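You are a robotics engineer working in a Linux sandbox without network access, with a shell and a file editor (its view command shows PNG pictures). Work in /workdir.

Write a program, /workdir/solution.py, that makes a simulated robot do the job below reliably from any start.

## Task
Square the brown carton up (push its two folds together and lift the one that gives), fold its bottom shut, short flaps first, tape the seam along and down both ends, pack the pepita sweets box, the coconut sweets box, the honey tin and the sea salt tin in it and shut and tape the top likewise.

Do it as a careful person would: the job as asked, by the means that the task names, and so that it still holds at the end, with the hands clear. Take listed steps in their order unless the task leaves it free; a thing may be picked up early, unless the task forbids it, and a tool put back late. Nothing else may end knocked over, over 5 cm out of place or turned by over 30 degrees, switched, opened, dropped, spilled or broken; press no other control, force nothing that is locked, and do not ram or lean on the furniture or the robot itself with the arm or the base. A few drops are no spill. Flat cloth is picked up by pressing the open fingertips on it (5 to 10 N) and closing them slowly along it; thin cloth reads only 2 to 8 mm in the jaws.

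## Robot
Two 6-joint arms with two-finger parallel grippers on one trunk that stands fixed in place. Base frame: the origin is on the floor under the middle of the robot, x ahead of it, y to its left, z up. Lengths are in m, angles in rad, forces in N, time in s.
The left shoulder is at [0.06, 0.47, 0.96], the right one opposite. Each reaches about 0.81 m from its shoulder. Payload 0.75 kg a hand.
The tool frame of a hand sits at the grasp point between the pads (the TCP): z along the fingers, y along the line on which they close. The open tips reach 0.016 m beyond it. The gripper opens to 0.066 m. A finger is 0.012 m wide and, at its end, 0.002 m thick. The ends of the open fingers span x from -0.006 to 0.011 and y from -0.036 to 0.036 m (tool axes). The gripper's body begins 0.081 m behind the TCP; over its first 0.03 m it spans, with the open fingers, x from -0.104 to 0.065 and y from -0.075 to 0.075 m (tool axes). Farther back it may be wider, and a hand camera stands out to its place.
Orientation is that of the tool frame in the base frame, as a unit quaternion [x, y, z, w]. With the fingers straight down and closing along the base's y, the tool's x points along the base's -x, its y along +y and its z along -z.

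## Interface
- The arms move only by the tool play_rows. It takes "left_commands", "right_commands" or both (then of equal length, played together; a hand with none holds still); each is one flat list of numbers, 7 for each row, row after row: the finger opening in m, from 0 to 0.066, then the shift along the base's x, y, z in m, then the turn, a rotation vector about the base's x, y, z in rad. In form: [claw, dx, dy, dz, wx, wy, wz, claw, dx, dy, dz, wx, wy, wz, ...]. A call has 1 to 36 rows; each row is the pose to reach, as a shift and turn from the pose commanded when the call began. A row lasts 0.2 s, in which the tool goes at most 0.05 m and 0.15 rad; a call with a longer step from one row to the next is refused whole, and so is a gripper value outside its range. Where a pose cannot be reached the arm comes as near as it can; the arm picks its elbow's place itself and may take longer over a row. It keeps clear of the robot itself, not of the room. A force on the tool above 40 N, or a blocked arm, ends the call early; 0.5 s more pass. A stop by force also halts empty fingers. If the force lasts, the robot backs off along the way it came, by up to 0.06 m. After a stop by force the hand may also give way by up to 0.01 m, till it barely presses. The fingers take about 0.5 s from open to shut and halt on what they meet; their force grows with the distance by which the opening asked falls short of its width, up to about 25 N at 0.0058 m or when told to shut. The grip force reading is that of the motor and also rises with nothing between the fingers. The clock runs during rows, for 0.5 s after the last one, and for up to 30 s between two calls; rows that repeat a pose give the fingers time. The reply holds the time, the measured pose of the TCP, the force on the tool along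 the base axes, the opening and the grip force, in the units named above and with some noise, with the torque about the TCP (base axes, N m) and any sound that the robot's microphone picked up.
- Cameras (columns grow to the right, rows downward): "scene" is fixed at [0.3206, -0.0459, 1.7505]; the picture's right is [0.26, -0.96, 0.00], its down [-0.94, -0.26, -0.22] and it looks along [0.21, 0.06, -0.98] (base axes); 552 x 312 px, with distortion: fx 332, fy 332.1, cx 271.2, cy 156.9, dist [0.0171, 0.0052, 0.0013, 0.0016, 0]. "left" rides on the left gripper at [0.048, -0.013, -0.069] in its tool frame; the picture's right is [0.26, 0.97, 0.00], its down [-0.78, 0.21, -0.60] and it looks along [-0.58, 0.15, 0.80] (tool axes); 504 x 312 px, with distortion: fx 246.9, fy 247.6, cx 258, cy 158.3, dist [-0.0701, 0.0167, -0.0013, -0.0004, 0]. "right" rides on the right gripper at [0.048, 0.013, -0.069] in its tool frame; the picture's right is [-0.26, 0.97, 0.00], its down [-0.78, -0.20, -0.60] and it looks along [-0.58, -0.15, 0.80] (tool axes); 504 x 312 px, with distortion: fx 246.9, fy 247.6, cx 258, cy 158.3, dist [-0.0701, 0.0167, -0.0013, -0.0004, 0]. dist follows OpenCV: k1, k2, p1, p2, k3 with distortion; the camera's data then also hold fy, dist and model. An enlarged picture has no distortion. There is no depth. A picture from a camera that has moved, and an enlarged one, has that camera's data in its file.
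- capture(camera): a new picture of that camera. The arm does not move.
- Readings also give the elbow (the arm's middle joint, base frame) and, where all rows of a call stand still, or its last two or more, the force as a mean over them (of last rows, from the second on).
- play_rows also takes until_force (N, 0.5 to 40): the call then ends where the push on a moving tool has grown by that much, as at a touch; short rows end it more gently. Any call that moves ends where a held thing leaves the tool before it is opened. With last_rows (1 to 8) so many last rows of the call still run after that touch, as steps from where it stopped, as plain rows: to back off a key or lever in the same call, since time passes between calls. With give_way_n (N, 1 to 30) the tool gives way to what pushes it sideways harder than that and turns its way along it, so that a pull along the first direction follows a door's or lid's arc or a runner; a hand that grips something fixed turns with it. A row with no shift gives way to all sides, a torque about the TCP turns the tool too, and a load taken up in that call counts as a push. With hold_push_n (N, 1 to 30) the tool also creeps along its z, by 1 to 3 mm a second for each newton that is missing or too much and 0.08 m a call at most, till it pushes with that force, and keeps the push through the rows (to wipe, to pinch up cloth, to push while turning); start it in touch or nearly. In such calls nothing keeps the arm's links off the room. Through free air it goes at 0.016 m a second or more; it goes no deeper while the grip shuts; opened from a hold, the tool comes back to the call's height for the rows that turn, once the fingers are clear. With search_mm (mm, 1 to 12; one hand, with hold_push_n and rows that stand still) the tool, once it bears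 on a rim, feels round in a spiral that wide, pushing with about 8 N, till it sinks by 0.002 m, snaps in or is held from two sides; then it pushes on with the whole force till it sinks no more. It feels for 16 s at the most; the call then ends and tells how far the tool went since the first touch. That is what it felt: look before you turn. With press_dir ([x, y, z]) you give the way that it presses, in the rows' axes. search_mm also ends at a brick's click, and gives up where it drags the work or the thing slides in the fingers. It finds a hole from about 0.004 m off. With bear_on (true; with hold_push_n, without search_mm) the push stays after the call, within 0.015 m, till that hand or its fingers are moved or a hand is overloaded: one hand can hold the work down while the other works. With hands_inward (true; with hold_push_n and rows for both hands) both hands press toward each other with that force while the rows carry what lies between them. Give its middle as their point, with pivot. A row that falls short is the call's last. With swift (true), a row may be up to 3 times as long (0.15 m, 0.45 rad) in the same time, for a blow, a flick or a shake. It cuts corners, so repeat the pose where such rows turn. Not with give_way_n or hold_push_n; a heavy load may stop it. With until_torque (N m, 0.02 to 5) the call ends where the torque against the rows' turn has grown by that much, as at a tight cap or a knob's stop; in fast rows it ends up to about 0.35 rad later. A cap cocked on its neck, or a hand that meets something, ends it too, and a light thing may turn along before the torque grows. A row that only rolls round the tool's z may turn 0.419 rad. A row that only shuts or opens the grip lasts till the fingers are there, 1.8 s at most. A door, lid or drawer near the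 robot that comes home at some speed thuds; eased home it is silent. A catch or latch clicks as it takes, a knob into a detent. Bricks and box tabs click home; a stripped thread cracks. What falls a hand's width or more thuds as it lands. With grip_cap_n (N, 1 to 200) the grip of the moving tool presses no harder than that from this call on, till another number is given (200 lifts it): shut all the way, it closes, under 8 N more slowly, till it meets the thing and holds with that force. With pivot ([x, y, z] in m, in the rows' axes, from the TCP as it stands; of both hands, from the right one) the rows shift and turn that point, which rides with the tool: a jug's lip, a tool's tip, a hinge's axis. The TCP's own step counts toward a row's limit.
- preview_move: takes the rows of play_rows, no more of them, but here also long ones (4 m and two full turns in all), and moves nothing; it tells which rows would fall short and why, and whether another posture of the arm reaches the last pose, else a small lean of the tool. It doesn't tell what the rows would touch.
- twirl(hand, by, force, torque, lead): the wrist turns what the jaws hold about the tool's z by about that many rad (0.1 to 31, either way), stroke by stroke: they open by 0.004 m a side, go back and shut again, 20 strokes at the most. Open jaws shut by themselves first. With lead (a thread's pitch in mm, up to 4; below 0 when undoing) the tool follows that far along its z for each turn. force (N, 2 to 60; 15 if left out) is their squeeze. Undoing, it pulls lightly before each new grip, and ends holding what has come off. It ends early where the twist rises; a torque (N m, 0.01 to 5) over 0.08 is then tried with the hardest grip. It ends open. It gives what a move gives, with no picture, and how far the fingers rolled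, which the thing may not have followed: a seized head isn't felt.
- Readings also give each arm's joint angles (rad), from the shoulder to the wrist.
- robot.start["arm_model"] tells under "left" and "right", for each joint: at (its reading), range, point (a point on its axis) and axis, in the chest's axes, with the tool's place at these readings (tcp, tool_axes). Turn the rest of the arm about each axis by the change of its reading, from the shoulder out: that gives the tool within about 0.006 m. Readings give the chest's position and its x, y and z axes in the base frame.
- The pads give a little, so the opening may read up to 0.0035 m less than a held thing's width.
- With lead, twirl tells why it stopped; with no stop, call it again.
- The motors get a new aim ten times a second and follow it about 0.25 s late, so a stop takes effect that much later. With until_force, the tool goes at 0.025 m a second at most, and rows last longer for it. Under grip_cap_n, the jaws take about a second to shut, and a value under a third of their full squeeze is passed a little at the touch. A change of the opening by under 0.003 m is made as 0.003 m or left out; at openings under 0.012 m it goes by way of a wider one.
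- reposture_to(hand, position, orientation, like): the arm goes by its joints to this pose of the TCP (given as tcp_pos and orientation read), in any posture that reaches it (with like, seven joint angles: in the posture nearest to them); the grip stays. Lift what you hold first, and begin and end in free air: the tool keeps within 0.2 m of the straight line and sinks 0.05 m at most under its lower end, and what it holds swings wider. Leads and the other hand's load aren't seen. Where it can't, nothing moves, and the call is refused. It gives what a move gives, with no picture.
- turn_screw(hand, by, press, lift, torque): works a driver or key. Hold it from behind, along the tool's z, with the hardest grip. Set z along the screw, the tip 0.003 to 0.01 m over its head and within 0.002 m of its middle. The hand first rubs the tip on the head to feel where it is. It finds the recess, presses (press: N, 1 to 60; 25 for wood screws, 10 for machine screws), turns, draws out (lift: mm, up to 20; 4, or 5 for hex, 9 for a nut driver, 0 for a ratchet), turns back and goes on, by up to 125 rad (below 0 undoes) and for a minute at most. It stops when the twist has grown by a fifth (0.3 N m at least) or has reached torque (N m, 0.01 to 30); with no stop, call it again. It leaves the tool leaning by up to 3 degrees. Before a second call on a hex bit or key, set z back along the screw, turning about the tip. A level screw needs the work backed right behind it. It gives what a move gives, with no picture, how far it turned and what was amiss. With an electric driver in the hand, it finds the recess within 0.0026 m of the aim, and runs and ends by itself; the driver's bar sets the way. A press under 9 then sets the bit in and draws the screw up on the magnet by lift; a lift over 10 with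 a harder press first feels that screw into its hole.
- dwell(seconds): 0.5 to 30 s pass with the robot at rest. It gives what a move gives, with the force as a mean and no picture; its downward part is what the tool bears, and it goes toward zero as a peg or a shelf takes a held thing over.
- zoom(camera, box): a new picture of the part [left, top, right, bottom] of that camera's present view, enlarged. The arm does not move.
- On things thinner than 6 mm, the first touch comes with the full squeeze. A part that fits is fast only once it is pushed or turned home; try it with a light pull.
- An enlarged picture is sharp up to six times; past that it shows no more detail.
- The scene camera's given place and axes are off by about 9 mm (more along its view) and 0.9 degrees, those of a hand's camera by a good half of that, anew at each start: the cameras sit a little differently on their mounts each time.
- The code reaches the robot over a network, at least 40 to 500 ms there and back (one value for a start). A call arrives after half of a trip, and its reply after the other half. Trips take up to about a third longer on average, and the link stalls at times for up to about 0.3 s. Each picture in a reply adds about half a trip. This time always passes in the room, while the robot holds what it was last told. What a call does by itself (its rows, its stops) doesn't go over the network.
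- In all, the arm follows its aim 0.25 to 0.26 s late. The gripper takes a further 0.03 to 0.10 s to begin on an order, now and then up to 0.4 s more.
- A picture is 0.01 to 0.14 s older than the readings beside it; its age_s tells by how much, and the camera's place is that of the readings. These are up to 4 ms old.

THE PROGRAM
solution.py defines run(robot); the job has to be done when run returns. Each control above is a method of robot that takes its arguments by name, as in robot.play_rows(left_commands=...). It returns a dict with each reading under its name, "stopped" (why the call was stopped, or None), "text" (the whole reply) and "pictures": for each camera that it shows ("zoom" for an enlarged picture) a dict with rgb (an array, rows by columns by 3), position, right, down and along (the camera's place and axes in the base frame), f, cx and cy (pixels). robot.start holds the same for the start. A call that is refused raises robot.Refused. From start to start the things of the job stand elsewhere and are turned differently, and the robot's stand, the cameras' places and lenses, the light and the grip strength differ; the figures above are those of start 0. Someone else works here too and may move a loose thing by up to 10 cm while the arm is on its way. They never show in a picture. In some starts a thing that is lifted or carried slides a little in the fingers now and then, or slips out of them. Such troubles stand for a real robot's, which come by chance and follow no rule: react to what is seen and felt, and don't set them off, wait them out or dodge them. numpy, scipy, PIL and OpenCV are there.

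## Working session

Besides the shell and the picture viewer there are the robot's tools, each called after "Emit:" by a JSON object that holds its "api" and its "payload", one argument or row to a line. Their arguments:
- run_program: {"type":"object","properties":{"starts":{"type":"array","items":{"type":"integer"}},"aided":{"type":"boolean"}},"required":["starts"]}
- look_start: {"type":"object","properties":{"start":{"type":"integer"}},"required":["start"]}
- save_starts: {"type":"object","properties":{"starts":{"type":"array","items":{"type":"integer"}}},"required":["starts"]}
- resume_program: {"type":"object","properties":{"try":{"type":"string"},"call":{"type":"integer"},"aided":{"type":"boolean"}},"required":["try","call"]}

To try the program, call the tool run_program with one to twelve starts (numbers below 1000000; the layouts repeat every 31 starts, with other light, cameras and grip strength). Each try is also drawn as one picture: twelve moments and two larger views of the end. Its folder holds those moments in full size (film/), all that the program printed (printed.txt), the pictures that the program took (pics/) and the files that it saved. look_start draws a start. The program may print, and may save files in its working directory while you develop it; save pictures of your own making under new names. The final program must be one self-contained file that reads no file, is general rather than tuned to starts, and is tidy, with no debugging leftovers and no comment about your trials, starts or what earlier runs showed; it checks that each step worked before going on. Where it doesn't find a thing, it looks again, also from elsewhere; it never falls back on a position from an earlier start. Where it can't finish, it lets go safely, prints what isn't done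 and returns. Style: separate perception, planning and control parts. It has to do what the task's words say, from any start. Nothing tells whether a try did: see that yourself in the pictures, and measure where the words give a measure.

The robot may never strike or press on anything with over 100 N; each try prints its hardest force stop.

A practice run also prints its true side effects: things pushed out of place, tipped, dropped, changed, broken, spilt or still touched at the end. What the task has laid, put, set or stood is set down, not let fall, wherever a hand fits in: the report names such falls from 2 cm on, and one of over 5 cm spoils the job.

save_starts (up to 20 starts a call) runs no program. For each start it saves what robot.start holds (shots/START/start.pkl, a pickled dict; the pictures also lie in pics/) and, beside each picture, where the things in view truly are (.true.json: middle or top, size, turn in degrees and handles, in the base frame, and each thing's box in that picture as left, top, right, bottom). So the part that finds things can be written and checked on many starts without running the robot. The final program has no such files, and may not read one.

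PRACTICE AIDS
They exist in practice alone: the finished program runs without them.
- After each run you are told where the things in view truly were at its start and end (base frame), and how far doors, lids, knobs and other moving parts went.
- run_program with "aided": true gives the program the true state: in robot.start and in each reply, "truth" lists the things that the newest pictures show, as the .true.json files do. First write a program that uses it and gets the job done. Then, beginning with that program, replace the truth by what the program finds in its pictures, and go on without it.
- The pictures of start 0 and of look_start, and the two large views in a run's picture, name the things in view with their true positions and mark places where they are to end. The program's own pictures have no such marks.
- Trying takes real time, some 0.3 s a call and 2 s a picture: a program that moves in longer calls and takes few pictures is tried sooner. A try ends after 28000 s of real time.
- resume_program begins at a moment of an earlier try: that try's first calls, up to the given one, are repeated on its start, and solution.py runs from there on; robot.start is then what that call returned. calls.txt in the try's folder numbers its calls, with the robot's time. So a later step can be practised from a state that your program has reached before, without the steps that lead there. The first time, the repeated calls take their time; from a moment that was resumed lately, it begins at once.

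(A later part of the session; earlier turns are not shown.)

```bash
cd /workdir; cat part/4_strokes.py
```

```text
# ======================================================================================================
# Planning: the hands' paths for each piece of work
# ======================================================================================================

def raised(pose, height):
    return shift(z=height) @ pose


def backed(pose, distance):
    return pose @ shift(z=-distance)


def joined(*paths):
    return np.concatenate([np.reshape(path, (-1, 4, 4)) for path in paths])


def hovering(path, height=0.05):
    return joined(raised(path[0], height), path)


def slid(start, end, count=13):
    """Poses from one to another that is shifted and turned about the upright."""
    part = np.linspace(0, 1, count)
    return at(part[:, None] * place_of(end - start)) @ spun(start, 0, 0, part * yaw_of(end @ inverse(start)))


def in_fold(side, hold, wall=0.0, tilt=0.0, gap=0.0):
    """A hand's closed tips in its fold, with the right wall lifted by `wall` and the lowest one by `tilt`."""
    (pitch, lean, along), (wall, tilt, gap) = hold, np.broadcast_arrays(np.radians(wall), np.radians(tilt), gap)
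    if side == 'left':
        return shift(along, gap, CARD + 0.205 * np.sin(tilt)) @ aimed(-90, pitch, -90) @ about_y(-lean)
    tips = shift(along, -0.2 * np.cos(tilt) - 0.14 * np.cos(wall) - gap, CARD + 0.005 * np.sin(tilt) + 0.14 * np.sin(wall))
    return tips @ aimed(90, pitch, 90) @ about_y(-lean)


# Steeper or more leaning hands would meet the fold's upper lip before their tips are in its groove.
FOLD_HOLDS = [(pitch, lean, along) for pitch, lean in ((50, 0), (48, 12), (48, -12), (54, 0), (47, 24), (52, 12))
              for along in (-0.02, -0.038)]
LIFTED = 78                # so far the right wall is lifted, which leaves room for the left hand
OVERBENT = 137             # so far the creases are bent for them to spring back to square


def opening_up(side, hold, flat):
    return hovering(flat @ in_fold(side, hold, (2, 2, 45, LIFTED), gap=(0.014, 0, 0, 0)), 0.03)


def overbending(side, holds, flat, bed):
    """A hand's path as the opened carton is brought to the bed, bent past square there and let go."""
    return joined(flat @ in_fold(side, holds[0], LIFTED, 25),
                  bed @ in_fold(side, holds[1], (LIFTED, LIFTED, LIFTED, 82, 87, 87),
                                (35, OVERBENT - LIFTED, 35, 18, 6, 6), (0, 0, 0, 0, 0, 0.012)))


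def squaring(side, holds, flat, bed):
    return joined(opening_up(side, holds[0], flat), overbending(side, holds, flat, bed))


def pressing_flat(lean):
    return shift(-0.02, -0.15, 2.8 * CARD) @ aimed(0, 90 - lean)


# From the flat carton's frame to that of the squared one, which lies with its bottom toward the robot.
LYING = shift(0, -0.1, HALF_WIDE + CARD / 2) @ about_y(-90) @ about_z(90)
ON_FLAPS, ON_BOTTOM = HALF_HIGH + FLAP, HALF_HIGH + CARD


def pinch(carton, flap, along, depth, lean, roll):
    """A hand that has a flap between its fingers, in the carton's frame."""
    hinge = at(moved(carton.shear, [place_of(HINGES[flap])])[0]) @ about_z(90 * flap - carton.skew * (1 - flap % 2))
    return hinge @ about_y(-carton.upper[flap]) @ shift(0, along, FLAP - depth) @ aimed(90, 90 - lean, roll)


PINCH_LEANS = (-20, 0.005), (-30, 0), (-40, -0.005), (-48, -0.015)


def standing_up(lying, standing):
    """The carton's poses as it is tipped up over its far edge while it is brought round to where it is to stand."""
    part = np.linspace(0, 1, 19)
    tip = 90 * np.minimum(part * 1.3, 1)
    yaw = wrapped(yaw_of(standing) - yaw_of(lying))
    middle = place_of(lying) + part[:, None] * place_of(standing - lying)
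    middle[:, 2] = (standing[2, 3] + ON_FLAPS * (np.sin(np.radians(tip)) - 1)
                    + (HALF_WIDE + CARD / 2) * np.cos(np.radians(tip)))
    return at(middle) @ about_z(yaw * part ** 2) @ at(-place_of(lying)) @ lying @ about_x(tip)


def on_flap(flap, angle, radius, along=0.0):
    """The point on a flap's outer face, as a pose with the carton's axes."""
    return at(place_of(HINGES[flap] @ about_y(-np.asarray(angle)) @ shift(0.003, along, radius)))


FINGER_TAPER = 0.445       # how fast a finger thickens from its tip

# A push on an upright flap's face would shove the light carton away, so the closed fingers' sloping side bears down
# on its edge. Each row: the flap's angle, where on it they bear, how far their tips jut beyond that, and their pitch.
ONTO_EDGE = (0, 0.082, 0.02, 4), (0, FLAP, 0.02, 4)
NEAR_FOLD, LEFT_FOLD, RIGHT_FOLD = (
    ONTO_EDGE + tuple((angle, FLAP, beyond, pitch) for angle, pitch in ((28, 12), (42, 20), *last))
    for beyond, *last in ((0.016, (58, 23), (73, 26), (86, 31)), (0.019, (58, 26), (72, 33), (84, 40)),
                          (0.019, (58, 23), (75, 26), (89, 27))))
FAR_FOLD = ((0, 0.082, 0.02, 40), (0, FLAP, 0.02, 40), (28, FLAP, 0.02, 33), (42, FLAP, 0.02, 35),
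            (58, FLAP, 0.018, 44), (75, 0.054, 0, 54), (90, 0.052, 0, 64))
SHORT_PUSHES = np.outer((0, 4, 9, 7, 5, 5, 6), -Z)
LONG_PUSHES = np.outer((0, 5, 11, 9, 8, 7, 8), -Z) + np.outer((0, 0, 2, 2, 1.5, 1, 0), -X)      # in the hinge's axes


def folding(flap, rows, along, yaw, roll):
    angle, radius, beyond, pitch = np.transpose(rows)
    return hovering(on_flap(flap, angle, radius, along) @ aimed(yaw, pitch) @ shift(-FINGER_TAPER * beyond, 0, beyond)
                    @ about_z(roll), 0.03)


def easing_off(path):
    """The way back from a fold, on which the flap rises without the tips catching on its edge."""
    return raised(path[:-5:-1], vec(0.003, 0.01, 0.02, 0.035))


ASTRIDE = 0.055            # the opening of a hand that stands astride a wall or a flap


def nipping(lean, side):
    """The right hand comes down astride the near wall, where it can nip the near flap against that wall.

    It leans toward the robot, and a little to one side so that its camera clears the long flaps.
    """
    hand = about_y(-lean) @ aimed(90, 90 + 8 * side, 90 + 90 * side)
    inner_tips = shift(vec(0.022, 0.04, 0.047, 0.046, 0.039) - HALF_LONG, -0.022 * side,
                       vec(0.06, 0.045, 0.028, 0.003, -0.022) + HALF_HIGH - CARD)
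    return hovering(inner_tips @ hand @ shift(y=-side * ASTRIDE / 2), 0.03)


SPRUNG = 53                # so far a creased long flap stays folded when nothing holds it
PRESSING = vec(24, 42, 58, 75, 90)       # the angles through which a flap that has sprung back is pressed down again


def backing(yaw):
    """The left hand's closed tips stand at the near wall, so that the carton cannot slide toward the robot."""
    return shift(-HALF_LONG - vec(0.025, 0.003), -0.022, 0.03) @ aimed(yaw, 28, -90)


def holding_far_short(pitch):
    """The right hand stands astride the right flap, and its inner finger brings the far flap down."""
    tip = on_flap(FAR, PRESSING + 4, 0.052, -0.028)
    return hovering(tip @ aimed(0, pitch - (90 - PRESSING) / 5) @ shift(y=-ASTRIDE / 2), 0.035)


def folding_left_long(yaw):
    """The left hand creases the left flap, lets it rise and presses it down again with its tips short of the seam."""
    crease = folding(LEFT, LEFT_FOLD, 0.04, yaw, -90)
    return joined(crease, easing_off(crease), on_flap(LEFT, PRESSING, 0.053, 0.04) @ aimed(yaw, 35, -90))


def holding_shut(yaw):
    """The left hand's closed fingers lie across both long flaps, and later beside the seam to let the tape gun pass."""
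    across, beside = shift(vec(-0.058, -0.02), vec(-0.015, 0.046), HALF_HIGH + 0.003) @ aimed(yaw - vec(0, 9), vec(28, 30))
    return joined(hovering([across], 0.02), raised(across, 0.02), hovering([beside], 0.02))


# The hand on the tape gun's handle, in the gun's frame. The deeper the grip, the more twist it bears.
ON_HANDLE = IN_FINGERS @ shift(z=-0.027) @ aimed(0, 90)
GUN_MASS, GUN_BALANCE = 0.5, moved(inverse(ON_HANDLE), [(0.02, -0.005, 0)])[0]
CARRIED_GUN = tuple((*moved(inverse(ON_HANDLE), [(x, y, 0)])[0], radius) for x, y, radius in (
    (0.038, 0.0095, 0.054), (0.135, -0.04, 0.024), (0.1, -0.03, 0.03), (-0.1, -0.018, 0.017), (-0.14, -0.018, 0.017)))


def hoisting(gun):
    """The lying tape gun's poses as it is rolled upright on its roller's end, so that it cannot droop."""
    roll = np.r_[0:85:7, 90]
    turns = about_x(roll) @ about_z(-np.interp(roll, (0, 40, 90), (0, 45, 70)))
    foot = ROLLER @ shift(z=-GUN_HALF_THICK)
    lift = ROLLER_RADIUS * length(turns[:, :2, 2]) + 0.04 * (roll == 90)
    return gun @ foot @ shift(z=lift) @ turns @ inverse(foot)


def roller_at(x, z, pitch):
    """The tape gun's pose in the carton's frame, its roller at x along the seam and z over the shut face."""
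    y = np.interp(x, (-0.11, -0.09), (0.004, 0))      # on the near wall the roller is forced to the right
    return shift(x, y, z + HALF_HIGH + 0.003) @ about_y(pitch) @ about_x(90) @ inverse(ROLLER)


def tape_legs(flatter=0):
    """The legs of the tape gun's stroke, with the roller's places as for roller_at.

    A gun that is held flatter bears harder on the near wall, but asks more of the arm's reach.
    """
    upper, middle, lower = 34 - flatter * vec(1, 0.7, 0.3)
    return {'beside': [(0.06, 0.035, 72)],
            'to the far wall': [(0.13, 0.03, 56), (0.131, -0.02, 68), (0.126, -0.054, 80), (0.121, -0.054, 80)],
            'up': [(0.113, -0.054, 81), (0.113, -0.034, 76), (0.113, -0.013, 68)],
            'to the top': [(0.122, -0.009, 67), (0.12, 0.009, 64), (0.109, 0.023, 58), (0.08, 0.026, 44),
                           (0.08, 0.02, 44)],
            'over': [(x, 0.012, 44) for x in (0.08, 0.048, 0.015)],
            'along': [(x, 0.012, 42) for x in (0.015, -0.02, -0.055, -0.089)],
            'to the near wall': [(-0.098, 0.017, 41), (-0.125, 0.015, lower), (-0.127, -0.006, upper),
                                 (-0.121, -0.006, upper)],
            'down': [(-0.113, -0.006, upper), (-0.113, -0.018, middle), (-0.113, -0.035, lower)],
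            'cut': [(-0.113, -0.05, 35), (-0.114, -0.05, 50), (-0.118, -0.05, 61)],
            'off': [(-0.142, -0.048, 58), (-0.142, 0.06, 55)]}


def taping(flatter=0):
    return roller_at(*np.transpose(sum(tape_legs(flatter).values(), []))) @ ON_HANDLE


def carrying_gun(spot, carton_pose):
    """The hand's way from over the spot where the tape gun is hoisted to the stroke's start, and back from its end."""
    over = raised(hoisting(spot)[-1], 0.02)
    beside = carton_pose @ shift(y=-0.15)
    return (joined(over, beside @ roller_at(0.03, 0.035, 75)) @ ON_HANDLE,
            joined(beside @ roller_at(-0.04, 0.05, 62), over) @ ON_HANDLE)


BALANCE = -0.011           # the height of the half shut carton's centre of mass


def pivoting(yaw, pitch):
    """The left hand's closed tips, which come to the left wall for the carton to turn on."""
    return hovering(shift(0, HALF_WIDE + vec(0.025, 0.002), BALANCE) @ aimed(yaw, pitch))


def driving(pitch):
    """The right hand's open tips, which come to the right wall to turn the carton."""
    return hovering(shift(0, -HALF_WIDE - vec(0.025, 0.002), BALANCE) @ aimed(90, pitch, 180))


def turning_over(side, path, start, end, sense):
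    """A hand's way on from the end of its path at the wall: up, half a turn, down and off again."""
    hand = shift(z=-BALANCE) @ path[-1]
    first, last = start @ shift(z=BALANCE), end @ shift(z=-BALANCE - 0.002)
    frames = joined([raised(first, 0.06)] * 7, raised(last, 0.035), last, last, raised(last, 0.05))
    hands = np.array([hand] * len(frames))
    if side == 'right':
        hands[:7] = at(place_of(hand)) @ aimed(90, 0, 180 + sense * np.linspace(0, 180, 7))
        hands[7:] = hand @ about_z(180)
    hands[-2:, 1, 3] = path[0][1, 3]
    return frames @ hands


class Stroke(NamedTuple):
    """A piece of work for one hand, with the paths in the carton's frame that would do it, the best first."""

    side: str
    opening: float
    paths: list
    carried: tuple = ()


SHORT_FOLDS = {
    'fold the far flap': Stroke('right', 0, [folding(FAR, FAR_FOLD, (yaw - 5) / 700, yaw, 90) for yaw in (5, 15)]),
    'fold the near flap': Stroke('left', 0, [folding(NEAR, NEAR_FOLD, 0.008, yaw, -90) for yaw in (-10, -18, -26)]),
    'nip the near flap': Stroke('right', ASTRIDE, [nipping(lean, side) for lean in (4, 12) for side in (1, -1)]),
}
SEALING = {
    'tape the seam': Stroke('right', 0.023, [taping()], CARRIED_GUN),
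    **SHORT_FOLDS,
    'back the carton': Stroke('left', 0, [backing(yaw) for yaw in (-20, -35, -45)]),
    'hold the far flap': Stroke('right', ASTRIDE, [holding_far_short(pitch) for pitch in (78, 72)]),
    'fold the left flap': Stroke('left', 0, [folding_left_long(yaw) for yaw in (-90, -75, -62, -52)]),
    'fold the right flap': Stroke('right', 0, [folding(RIGHT, RIGHT_FOLD, 0.03, yaw, 90) for yaw in (90, 75)]),
    'hold the flaps': Stroke('left', 0, [holding_shut(yaw) for yaw in (-72, -80, -88, -62)]),
}
STROKES = {
    **SEALING,
    'bear the carton': Stroke('left', 0, [pivoting(yaw, pitch) for pitch in (14, 22, 30) for yaw in (-90, -75, -60)]),
    'turn the carton': Stroke('right', OPEN, [driving(pitch) for pitch in (12, 20, 28)]),
}


class Slot(NamedTuple):
    """How the right hand holds one of the goods, in that thing's frame, and where in the carton it lets go."""

    hold: np.ndarray
    end: np.ndarray
    shove: float = 0.0     # so far it comes along the floor at the last, which closes up what is there

    @property
    def path(self):
        lowest = shift(-self.shove, 0, -ON_BOTTOM) @ self.end
        inward = np.outer((-0.45, -0.4, -0.08, 0), place_of(lowest))
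        return joined(shift(*inward.T[:2], (0.17, 0.13, 0.08, 0)) @ lowest, shift(self.shove) @ lowest)


# The hand is wider than the carton. So it holds the goods by their tops, and leans over the middle to clear the flaps.
# The low box goes to the near end, where the flap is bent far in.
SLOTS = {
    'honey tin': Slot(shift(z=0.031) @ aimed(0, 64), upright(0.053, -0.036, 0.053, 21) @ about_y(-15) @ aimed(-90, 58)),
    'sea salt tin': Slot(shift(z=0.031) @ aimed(0, 67), upright(0.052, 0.031, 0.052, -26) @ about_y(-15) @ aimed(90, 57)),
    'coconut sweets box': Slot(shift(0.012, 0, 0.029) @ aimed(0, 67), shift(0.014, 0.034, 0.047) @ aimed(90, 67), 0.014),
    'pepita sweets box': Slot(shift(0.022, 0, 0.019) @ aimed(0, 74), upright(-0.043, 0.038, 0.048, 4) @ about_y(15) @ aimed(90, 59)),
}


def holds_on(name):
    """The ways for a hand to hold one of the goods firmly, in that thing's frame."""
    middle = raised(at(GOODS[name].corners.mean(0)), 0.002)
    return [middle @ aimed(0, pitch, roll) for roll in (0, 180) for pitch in (75, 60, 48)]


def alike(name, pose):
    """The poses in which one of the goods looks the same."""
    return pose @ about_z(np.arange(0, 360, 20 if name.endswith('tin') else 180))


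def pressing_box(name, pitch):
    """The fingertips press on a box's lid, so near its far edge that it does not tip as they draw it along."""
    _, half_width, height = GOODS[name].corners.max(0)
    return shift(0, half_width - 0.01, height + 0.001) @ aimed(90, pitch)


def lifted_across(start, end, height=0.065):
    return joined(start, raised(slid(start, end, 7), height), end)


def packing(name, pose, carton_pose):
    """The right hand's path from one of the goods into the carton."""
    start, down = pose @ SLOTS[name].hold, carton_pose @ SLOTS[name].path
    return joined(start, raised(start, down[0, 2, 3] - start[2, 3]), down)
```

```bash
cd /workdir; cat part/6_lookout.py; cat part/4z_plans.py
```

```text
class Lookout:
    """Takes pictures with the fixed camera and with the free hands, and keeps track of where things are."""

    def __init__(self, rig, planner):
        self.rig, self.planner = rig, planner
        self.overview = View(rig.robot.start['pictures']['scene'], 'scene')
        self.table_z = self.table_front = None
        self.poses, self.shapes = {}, {}

    def go(self, side, q):
        self.rig.travel(side, self.planner.route(side, q))

    def note(self, name, shape, pose):
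        self.poses[name], self.shapes[name] = pose, placed(shape, pose)
        self.planner.put_shape(name, self.shapes[name])

    def forget(self, name):
        self.shapes.pop(name, None)
        self.planner.forget(name)

    def lose(self, name, point):
        """A thing has fallen from over a point, so it is next looked for around there."""
        self.forget(name)
        self.poses[name] = upright(max(point[0], self.table_front + 0.15), point[1], self.poses[name][2, 3], 0)

    def hand_view(self, side, q):
        self.go(side, q)
        self.rig.follow({side: self.rig.arms[side].goal}, openings={side: OPEN})
        return self.rig.view(side)

    def scene_view(self, target, radius):
        pixels = self.overview.pixels(target + radius * np.vstack([np.eye(3), -np.eye(3)]) @ self.overview.pose[:3, :3].T)
        half = self.overview.size / 2 * np.clip((np.ptp(pixels, axis=0) / self.overview.size).max(), 1 / 6, 1)
        middle = np.clip(pixels.mean(0), half, self.overview.size - half)
        return self.rig.view('scene', np.r_[middle - half, middle + half])

    def views_of(self, target, radius, hands, elsewhere=False, steepness=0.5):
        """Pictures of a place from these hands, which keep out of the fixed camera's way, and from that."""
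        views = []
        for side in hands:
            arm = self.rig.arms[side]
            q, eyes = self.planner.viewpoints(side, target, 0.16 + radius, 0.34 + radius)
            if len(q):
                centres, radii = arm.kinematics.balls(q, OPEN)
                aside = (length(np.cross(centres - target, unit(self.overview.eye - target))) - radii).min(1)
                way = np.abs(q - arm.q).max(1)
                cost = (np.abs(way - 1.2 * elsewhere) + 30 * np.maximum(radius - aside, 0)
                        + 20 * np.maximum(steepness - unit(eyes - target)[:, 2], 0))
                views.append(self.hand_view(side, q[cost.argmin()]))
        return views + [self.scene_view(target, radius)]

    def screened(self, views, *looked_for):
        for view in views:
            view.screens = [part for name, shape in self.shapes.items() if name not in looked_for for part in shape]
            view.screens.append(PLATFORM)
        return views

    def survey(self):
        """Calibrate the arms and cameras, then find the table and all that is on it."""
        self.planner.put('table', [(0.18, -1, 0), (1.4, 1, 0.85)])
        self.planner.put('leaflet', [(0.58, -1, 0), (1.4, 1, 1.04)])
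        for side in SIDES:
            self.go(side, RESTING)
        size = self.overview.size
        views = [self.rig.view('scene', np.r_[size * corner, size * corner + size / 2])
                 for corner in itertools.product((0, 0.5), repeat=2)]
        views.append(self.scene_view(vec(0.75, -0.2, 0.85), 0.2))
        for stops in (6, 4, 4):
            for side, target in zip(SIDES, (vec(0.55, 0.05, 0.75), vec(0.55, -0.35, 0.75))):
                tour = self.planner.tour(side, [target, vec(0.68, -0.2, 0.8)], stops)
                views += [self.hand_view(side, q) for q in tour]
                self.go(side, RESTING)
            calibration, marks, doubt = calibrated(views)
            if doubt < 0.002:
                break
        else:
            raise Setback('the pictures do not fit together')
        self.rig.adopt(calibration)
        for view, pose in zip(views, calibration.camera_poses(views)):
            view.balls = moved(pose @ inverse(view.pose), view.balls[0]), view.balls[1]
            view.pose = pose
        self.take_stock(self.screened(views), marks)

    def take_stock(self, views, marks):
        front, right, left = table_extent(views, NOMINAL_TABLE_Z)
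        middle = vec(front + 0.2, (left + right) / 2, NOMINAL_TABLE_Z)
        pose, _ = located(FLAT_CARTON, views, middle + 0.17 * Y, 0.18, range(-45, 46, 6), 0.015, 0.01)
        self.note('carton', FLAT_CARTON, pose)
        self.table_z = middle[2] = pose[2, 3]
        self.table_front, right, left = table_extent(views, self.table_z)
        self.planner.put('table', [(self.table_front, right, 0), (1.4, left, self.table_z)])
        self.planner.put('leaflet', *leaflet_extent(marks, middle))
        pose, _ = located(TAPE_GUN, views, middle + [0, -0.3, GUN_HALF_THICK], 0.25, range(-50, 51, 10), 0.012)
        self.note('tape gun', TAPE_GUN, pose)
        for name, solid in GOODS.items():
            pose, _ = located([(solid, np.eye(4))], views, middle + [0, 0.33, BOARD_HEIGHT], 0.27, yaws_of(name))
            self.note_good(name, pose)
        among = np.mean([place_of(self.poses[name]) for name in GOODS], 0) - BOARD_HEIGHT * Z
        self.note('board', BOARD, located(BOARD, self.screened(views), among, 0.05, range(0, 180, 6))[0])

    def find(self, name, shape, hands, yaws, radius, bar=0.45):
        """Look for an upright thing around its last known place, and again from elsewhere if need be."""
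        last, views = self.poses[name], []
        middle = np.mean([moved(pose, solid.corners).mean(0) for solid, pose in placed(shape, last)], 0)
        for look in range(3):
            views = self.screened(views[:-1] + self.views_of(middle, radius + 0.04 * look, hands, look > 0), name)
            pose, match = located(shape, views, place_of(last), 0.12 + 0.08 * look, yaws)
            print('f%.0f' % (100 * match), end=' ')
            if match > bar - 0.07 * look:
                self.note(name, shape, pose)
                return pose
        raise Unseen(f'the {name} is not to be seen')

    def find_good(self, name, hands):
        """Look for one of the goods, which stands on the board or on the table."""
        for _ in range(2):
            pose = self.find(name, [(GOODS[name], np.eye(4))], hands, yaws_of(name), 0.06)
            on_board = np.abs(place_of(inverse(self.poses['board']) @ pose)).max() < 0.1
            rise = self.table_z + BOARD_HEIGHT * on_board - pose[2, 3]
            if abs(rise) < 0.002:
                return pose
            self.note_good(name, raised(pose, rise))
        return self.poses[name]

    def note_good(self, name, pose):
        self.note(name, [(GOODS[name], np.eye(4))], pose)

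    def find_packed(self, name):
        """Look down into the carton for one of the goods."""
        middle = place_of(self.poses['carton'])
        views = self.screened(self.views_of(middle, 0.13, ['right'], steepness=0.97), name)
        pose, match = located([(GOODS[name], np.eye(4))], views, middle + (0.01 - ON_BOTTOM) * Z, 0.08, yaws_of(name),
                              height_doubt=0.004)
        print('packed %.2f' % match, end=' ')
        if match < 0.35:
            raise Unseen(f'the {name} is neither on the table nor in the carton')
        self.poses[name] = pose
        self.forget(name)

    def gun_give(self, slides=(0,)):
        """How the tape gun has given in the right hand's fingers."""
        gun = self.rig.arms['right'].pose @ inverse(ON_HANDLE)
        give = gun_give(self.scene_view(place_of(gun @ shift(max(slides) / 2 - 0.03)), 0.125), gun, slides)
        if give is None:
            raise Setback('the tape gun is not to be seen in the hand')
        return give

    def gun_slide(self):
        """How far the tape gun has slid along its handle."""
        near = gun_slide(self.rig.view('right'), self.rig.arms['right'].pose @ inverse(ON_HANDLE))
        far = self.gun_give(np.arange(0, 0.11, 0.02))[2]
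        print('slide %.0f %.0f' % (near * 1e3, far * 1e3), end=' ')
        return max(near, far)

    def sees_tape(self, carton):
        bare = bare_spots(carton, self.screened(self.views_of(place_of(carton.pose), 0.14, SIDES), 'carton'))
        print('bare', bare, end=' ')
        return bare < 2

    def confirm(self, name, hands):
        """Make sure, from where the hands are, that a thing has not been moved since it was found."""
        corners = np.vstack([moved(pose, solid.corners) for solid, pose in self.shapes[name]])
        views = [self.rig.view(side) for side in hands]
        views.append(self.scene_view(corners.mean(0), 0.03 + np.ptp(corners, axis=0).max() / 2))
        offset, match = displacement(self.shapes[name], self.screened(views, name))
        if length(offset) > 0.007 or match < 0.15:
            print('confirm', name, offset * 1e3, match)
            raise Setback(f'the {name} has been moved')

    def find_carton(self, expected, hands=SIDES, radius=0.12, others=()):
        """Look for the opened carton, which is expected to be as given, or as one of the others, but may stand elsewhere."""
        views = []
        for look in range(3):
            views = views[:-1] + self.views_of(place_of(expected.pose), 0.17 + 0.03 * look, hands, look > 0)
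            found = [measured_carton(guess, self.screened(views, 'carton'), radius, self.table_front)
                     for guess in (expected, *others)]
            print('m' + '/'.join('%.0f' % (100 * f[1]) for f in found), end=' ')
            carton, match = max(found, key=lambda one: one[1] * (1.3 if one is found[0] else 1))
            if match > 0.3 - 0.04 * look:
                self.note('carton', carton.shape, carton.pose)
                return carton
        raise Setback('the carton is not as it should be')


HULL = np.array(list(itertools.product(np.linspace(-0.105, 0.105, 7), np.linspace(-0.075, 0.075, 5),
                                       (-ON_FLAPS, -ON_BOTTOM, 0.03, ON_FLAPS))))


def by_nearness(poses, start):
    """Upright poses, ordered by how little they are shifted and turned from the start."""
    return sorted(poses, key=lambda pose: length(place_of(pose - start)[:2])
                  + 0.002 * abs(wrapped(yaw_of(pose) - yaw_of(start))))


def grid(xs, ys, z, yaws):
    return [upright(x, y, z, yaw) for x, y, yaw in itertools.product(xs, ys, yaws)]


class Plans:
    """Chooses, among the ways to do a piece of work, one that suits this room."""

    def __init__(self, planner, table_z, table_front):
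        self.planner, self.table_z, self.table_front = planner, table_z, table_front

    def ease(self, side, path, opening=0.0, touching=('carton',), carried=()):
        return self.planner.rated(side, path, opening, touching, carried)[0]

    def room(self, poses, overhang=0.0):
        """The ease with which the carton fits on the table in these poses."""
        points = moved(poses, HULL)
        low = points[..., 2] < self.table_z + 0.02
        return min(self.planner.distances(points, ('table', 'carton')).min() / 0.025,
                   (points[low][:, 0].min(initial=9) - self.table_front + overhang + 0.015) / 0.02)

    def retreat(self, side, pose, opening):
        """The pose to which a hand best goes straight to get clear of whatever it is at."""
        def gain(end):
            path = np.linspace(pose, end, 8)
            q = self.planner.arms[side].kinematics.postures(path)[0]
            gaps = self.planner.clearance(side, q, opening, other_arm=True) if (q[1:, 2] > JOINT_LOW[2]).all() else -1
            return np.minimum(gaps, 0.03).mean() - 0.02 * length(place_of(end - pose))

        return max((raised(backed(pose, back), up) for back in (0, 0.03, 0.07) for up in (0, 0.03, 0.07, 0.15)), key=gain)

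    def stroke_ease(self, stroke, path):
        return self.ease(stroke.side, path, stroke.opening, ('carton', 'tape gun')[:1 + bool(stroke.carried)],
                         stroke.carried)

    def stroke(self, name, pose):
        return easiest(STROKES[name].paths, lambda path: self.stroke_ease(STROKES[name], pose @ path), name)

    def work_ease(self, pose, late=False):
        """The ease of shutting and taping the carton in this pose, and of turning it over if it stands on its flaps.

        Late in the work, when its short flaps are folded, it may overhang the table but must leave reach to spare.
        """
        on_flaps = pose[2, 3] - self.table_z > 0.1
        strokes = [(stroke, spun(pose, 0.008 * late, 0, 0) if stroke.carried else pose)
                   for name, stroke in (STROKES if on_flaps else SEALING).items() if not (late and name in SHORT_FOLDS)]
        return least(itertools.chain([self.room(pose, 0.02 * (late or not on_flaps))], (
            most(self.stroke_ease(stroke, place @ path) for path in stroke.paths) for stroke, place in strokes)))

    def work_pose(self, height, late=False):
        poses = grid(np.arange(0.38, 0.58, 0.015), np.arange(-0.22, -0.03, 0.02), self.table_z + height,
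                     range(-24, 13, 6))
        return easiest(by_nearness(poses, upright(0.44, -0.1, 0, -4)), lambda pose: self.work_ease(pose, late),
                       'work on the carton')

    def stand_up_paths(self, lying, standing, twists=(0,)):
        """The right hand's paths to stand the carton up. A twisted pinch first turns the carton as it lies."""
        for twist in twists:
            edge = place_of(lying.pose @ pinch(lying, NEAR, 0, 0.012, 0, 0))
            poses = standing_up(at(edge) @ about_z(twist) @ at(-edge) @ lying.pose, standing)
            if self.room(poses[1:], 0.05) > 0.2:
                for roll, (lean, along) in itertools.product((0, 180), PINCH_LEANS):
                    yield poses @ pinch(lying, NEAR, along, 0.022, lean, roll)

    def stand_up(self, lying, standing):
        return easiest(self.stand_up_paths(lying, standing, (0, -8, -15, 8)), lambda path: 1.5 * self.pinch_ease(path),
                       'stand the carton up')

    def pinch_ease(self, path):
        return self.ease('right', joined(backed(path[0], 0.045), path), 0.04)

    def fold_ease(self, side, path):
        return min(self.ease(side, path) / 0.45, 1)

    def dragging_flat(self, flat):
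        """The right hand's path to bring the flat carton where both hands get at its folds, or None if they do."""
        def ease(pose):
            corners = moved(pose @ FLAT_CARTON[0][1], FLAT_CARTON[0][0].edges[:, 0])
            return least(itertools.chain(
                [(moved(pose, [(0, -0.17, 0)])[0, 0] - self.table_front - 0.07) / 0.01,
                 1 if pose is flat else self.planner.distances(corners, ('table', 'carton')).min() / 0.02],
                (most(self.fold_ease(side, opening_up(side, hold, pose)) for hold in FOLD_HOLDS) for side in SIDES)))

        steps = np.arange(-0.12, 0.121, 0.02)
        pose = easiest([flat] + by_nearness(np.array(grid(steps, steps, 0, [0])) @ flat, flat), ease, 'open the carton')
        if pose is not flat:
            return easiest([slid(flat, pose) @ pressing_flat(lean) for lean in (0, 10, 20)],
                           lambda path: self.ease('right', hovering(path), OPEN), 'move the flat carton')
        return None

    def squaring(self, flat, standing):
        """Where to slide the opened carton so that it can be stood up, and each hand's hold in its fold."""
        holds = {side: [(hold, later) for hold in FOLD_HOLDS if self.fold_ease(side, opening_up(side, hold, flat)) > 0.2
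                        for later in (hold, (52, 18, hold[2]), (54, 30, hold[2]))] for side in SIDES}

        def eases(bed):
            yield self.room(standing_up(bed @ LYING, standing), 0.04)
            yield 2 * most(map(self.pinch_ease, self.stand_up_paths(Carton(bed @ LYING), standing)))
            for side in SIDES:
                yield most(self.fold_ease(side, squaring(side, hold, flat, bed)) for hold in holds[side])

        beds = grid(np.arange(0.4, 0.57, 0.02), np.arange(-0.24, -0.05, 0.03), self.table_z, (-24, -12, 0, 12))
        bed = easiest([flat] + by_nearness(np.array(beds) @ shift(y=0.1), flat), lambda bed: least(eases(bed)),
                      'square the carton up')
        return bed, {side: easiest(holds[side], lambda hold: self.fold_ease(side, squaring(side, hold, flat, bed)),
                                   'hold the folds') for side in SIDES}

    def shifting(self, carton, end):
        """The right hand's path as it slides the standing carton by one of its flaps."""
        return easiest([slid(carton.pose, end) @ pinch(carton, flap, 0, 0.04 - 0.0006 * abs(lean), lean, roll)
                        for lean in (0, 18, -18, 30, -30) for flap in (RIGHT, NEAR) for roll in (0, 180)],
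                       self.pinch_ease, 'shift the carton')

    def gun_room(self, poses):
        points = moved(poses, np.vstack([moved(pose, solid.corners) for solid, pose in TAPE_GUN]))
        return min(self.planner.distances(points, ('table', 'tape gun')).min() / 0.03,
                   (poses[..., 0, 3].min() - self.table_front - 0.03) / 0.02)

    def gun_aside(self, gun):
        """A place for the tape gun that leaves more room for the work."""
        return easiest([spun(gun, dx, dy, 0) for dy in (-0.11, -0.08, -0.05) for dx in (0, -0.04, 0.04)], lambda spot: min(
            self.gun_room(spot), self.ease('right', slid(gun, spot) @ ON_HANDLE, 0.05, ['tape gun'])), 'move the tape gun')

    def hoisting_spot(self, gun, carton_pose):
        """Where to slide the tape gun so that it can be hoisted and carried through the whole stroke."""
        def eases(spot):
            there, back = carrying_gun(spot, carton_pose)
            yield self.gun_room(slid(gun, spot, 4)[1:])
            yield self.ease('right', joined(slid(gun, spot), hoisting(spot)) @ ON_HANDLE, 0.03, ['tape gun'])
            yield 2 * self.ease('right', there, 0.03, ['tape gun'], CARRIED_GUN)
            yield 2 * self.ease('right', back, 0.03, ['tape gun'], CARRIED_GUN)
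            yield 4 * self.ease('right', joined(hoisting(spot) @ ON_HANDLE, there, carton_pose @ taping(), back),
                                0.03, ['tape gun', 'carton'])

        spots = grid(np.arange(0.34, 0.59, 0.04), np.arange(-0.68, -0.35, 0.04), gun[2, 3], (-30, -15, 0, 15))
        return easiest([gun] + by_nearness(spots, gun), lambda spot: least(eases(spot)), 'take up the tape gun')

    def tape_legs(self, carton_pose):
        def ease(flatter):
            return 4 * self.stroke_ease(STROKES['tape the seam'], carton_pose @ taping(flatter))

        return tape_legs(easiest((10, 7, 4, 0), ease, 'tape the seam'))

    def turning(self, start):
        """Where the carton is set down once it is turned over, and each hand's path in two parts."""
        def paths(name, end):
            side = STROKES[name].side
            return [(start @ path, turning_over(side, path, start, end, sense))
                    for path in STROKES[name].paths for sense in (1, -1)[:1 + (side == 'right')]]

        def ease(name, parts):
            return self.stroke_ease(STROKES[name], joined(*parts))

        names, steps = ('bear the carton', 'turn the carton'), np.arange(-0.06, 0.061, 0.02)
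        below = raised(start, ON_BOTTOM - ON_FLAPS)
        end = easiest(by_nearness(np.array(grid(steps, steps, 0, [0])) @ below, below), lambda end: least(itertools.chain(
            [self.room(end, 0.01)], (1.5 * most(ease(name, parts) for parts in paths(name, end)) for name in names))),
            'turn the carton over')
        return end, {STROKES[name].side: easiest(paths(name, end), lambda parts: ease(name, parts), name) for name in names}

    def packing_pose(self):
        """A place for the open carton, so far to the right that the goods can be handed over beside it."""
        poses = grid(np.arange(0.42, 0.57, 0.02), np.arange(-0.34, -0.21, 0.02), self.table_z + ON_BOTTOM, (6, 15))
        return easiest(by_nearness(poses, upright(0.47, -0.3, 0, 12)), lambda pose: least(itertools.chain(
            [self.room(pose)], (self.ease('right', pose @ slot.path, OPEN) for slot in SLOTS.values()))), 'pack the carton')

    def packing_ease(self, name, path):
        return min(self.ease('right', joined(backed(path[0], 0.06), path), OPEN, [*GOODS, 'carton']),
                   self.ease('right', joined(backed(path[0], 0.06), path[:2]), OPEN, [name]))

    def packings(self, name, pose, carton_pose):
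        return [packing(name, same, carton_pose) for same in alike(name, pose)]

    def within_reach(self, name, pose, carton_pose):
        """The ease with which the right hand packs one of the goods from this pose."""
        return most(self.packing_ease(name, path) for path in self.packings(name, pose, carton_pose))

    def pack(self, name, pose, carton_pose):
        return easiest(self.packings(name, pose, carton_pose), lambda path: self.packing_ease(name, path), f'pack the {name}')

    def handing_ease(self, name, path):
        return self.ease('left', joined(backed(path[0], 0.06), path, backed(path[-1], 0.06)), OPEN, [name])

    def grips(self, name, pose):
        """The ways for the left hand to take one of the goods: each a pose that looks the same, and a hold."""
        return [(same, hold) for hold in holds_on(name) for same in alike(name, pose)
                if self.handing_ease(name, hovering([same @ hold], 0.065)[::-1]) > 0.3]

    def dragging_box(self, name, pose):
        """The left hand's path to draw a box nearer that is too far off to be grasped."""
        outward = place_of(pose - self.planner.arms['left'].kinematics.mount)
        pose = max(alike(name, pose), key=lambda same: same[:3, 1] @ outward)
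        return easiest([slid(pose, pose @ shift(y=-0.09)) @ pressing_box(name, pitch) for pitch in range(60, 20, -6)],
                       lambda path: self.ease('left', hovering(path), 0.035, [name]), f'get at the {name}')

    def handing_over(self, name, pose, carton_pose):
        """The left hand's path as it sets one of the goods down where the right hand gets at it."""
        def paths(spot):
            outline = moved(spot, GOODS[name].edges[:, 0])
            if (self.planner.distances(outline, ('table', name)).min() > 0.012
                    and self.within_reach(name, spot, carton_pose) > 0.5):
                ends = [spot] if name.endswith('box') else []
                for (same, hold), turn in itertools.product(grips, (0, 180) if ends else (0, 20, -20)):
                    end = (spot if ends else at(place_of(spot - same)) @ same) @ about_z(turn)
                    yield lifted_across(same, end) @ hold

        grips = self.grips(name, pose)
        spots = grid(np.arange(max(0.33, self.table_front + 0.05), 0.56, 0.03), np.arange(-0.12, 0.08, 0.02), self.table_z,
                     (-20, 0, 20, 40) if name.endswith('box') else [0])
        return easiest((path for spot in by_nearness(spots, upright(0.38, -0.02, 0, 5)) for path in paths(spot)),
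                       lambda path: 1.5 * self.handing_ease(name, path), f'hand the {name} over')
```

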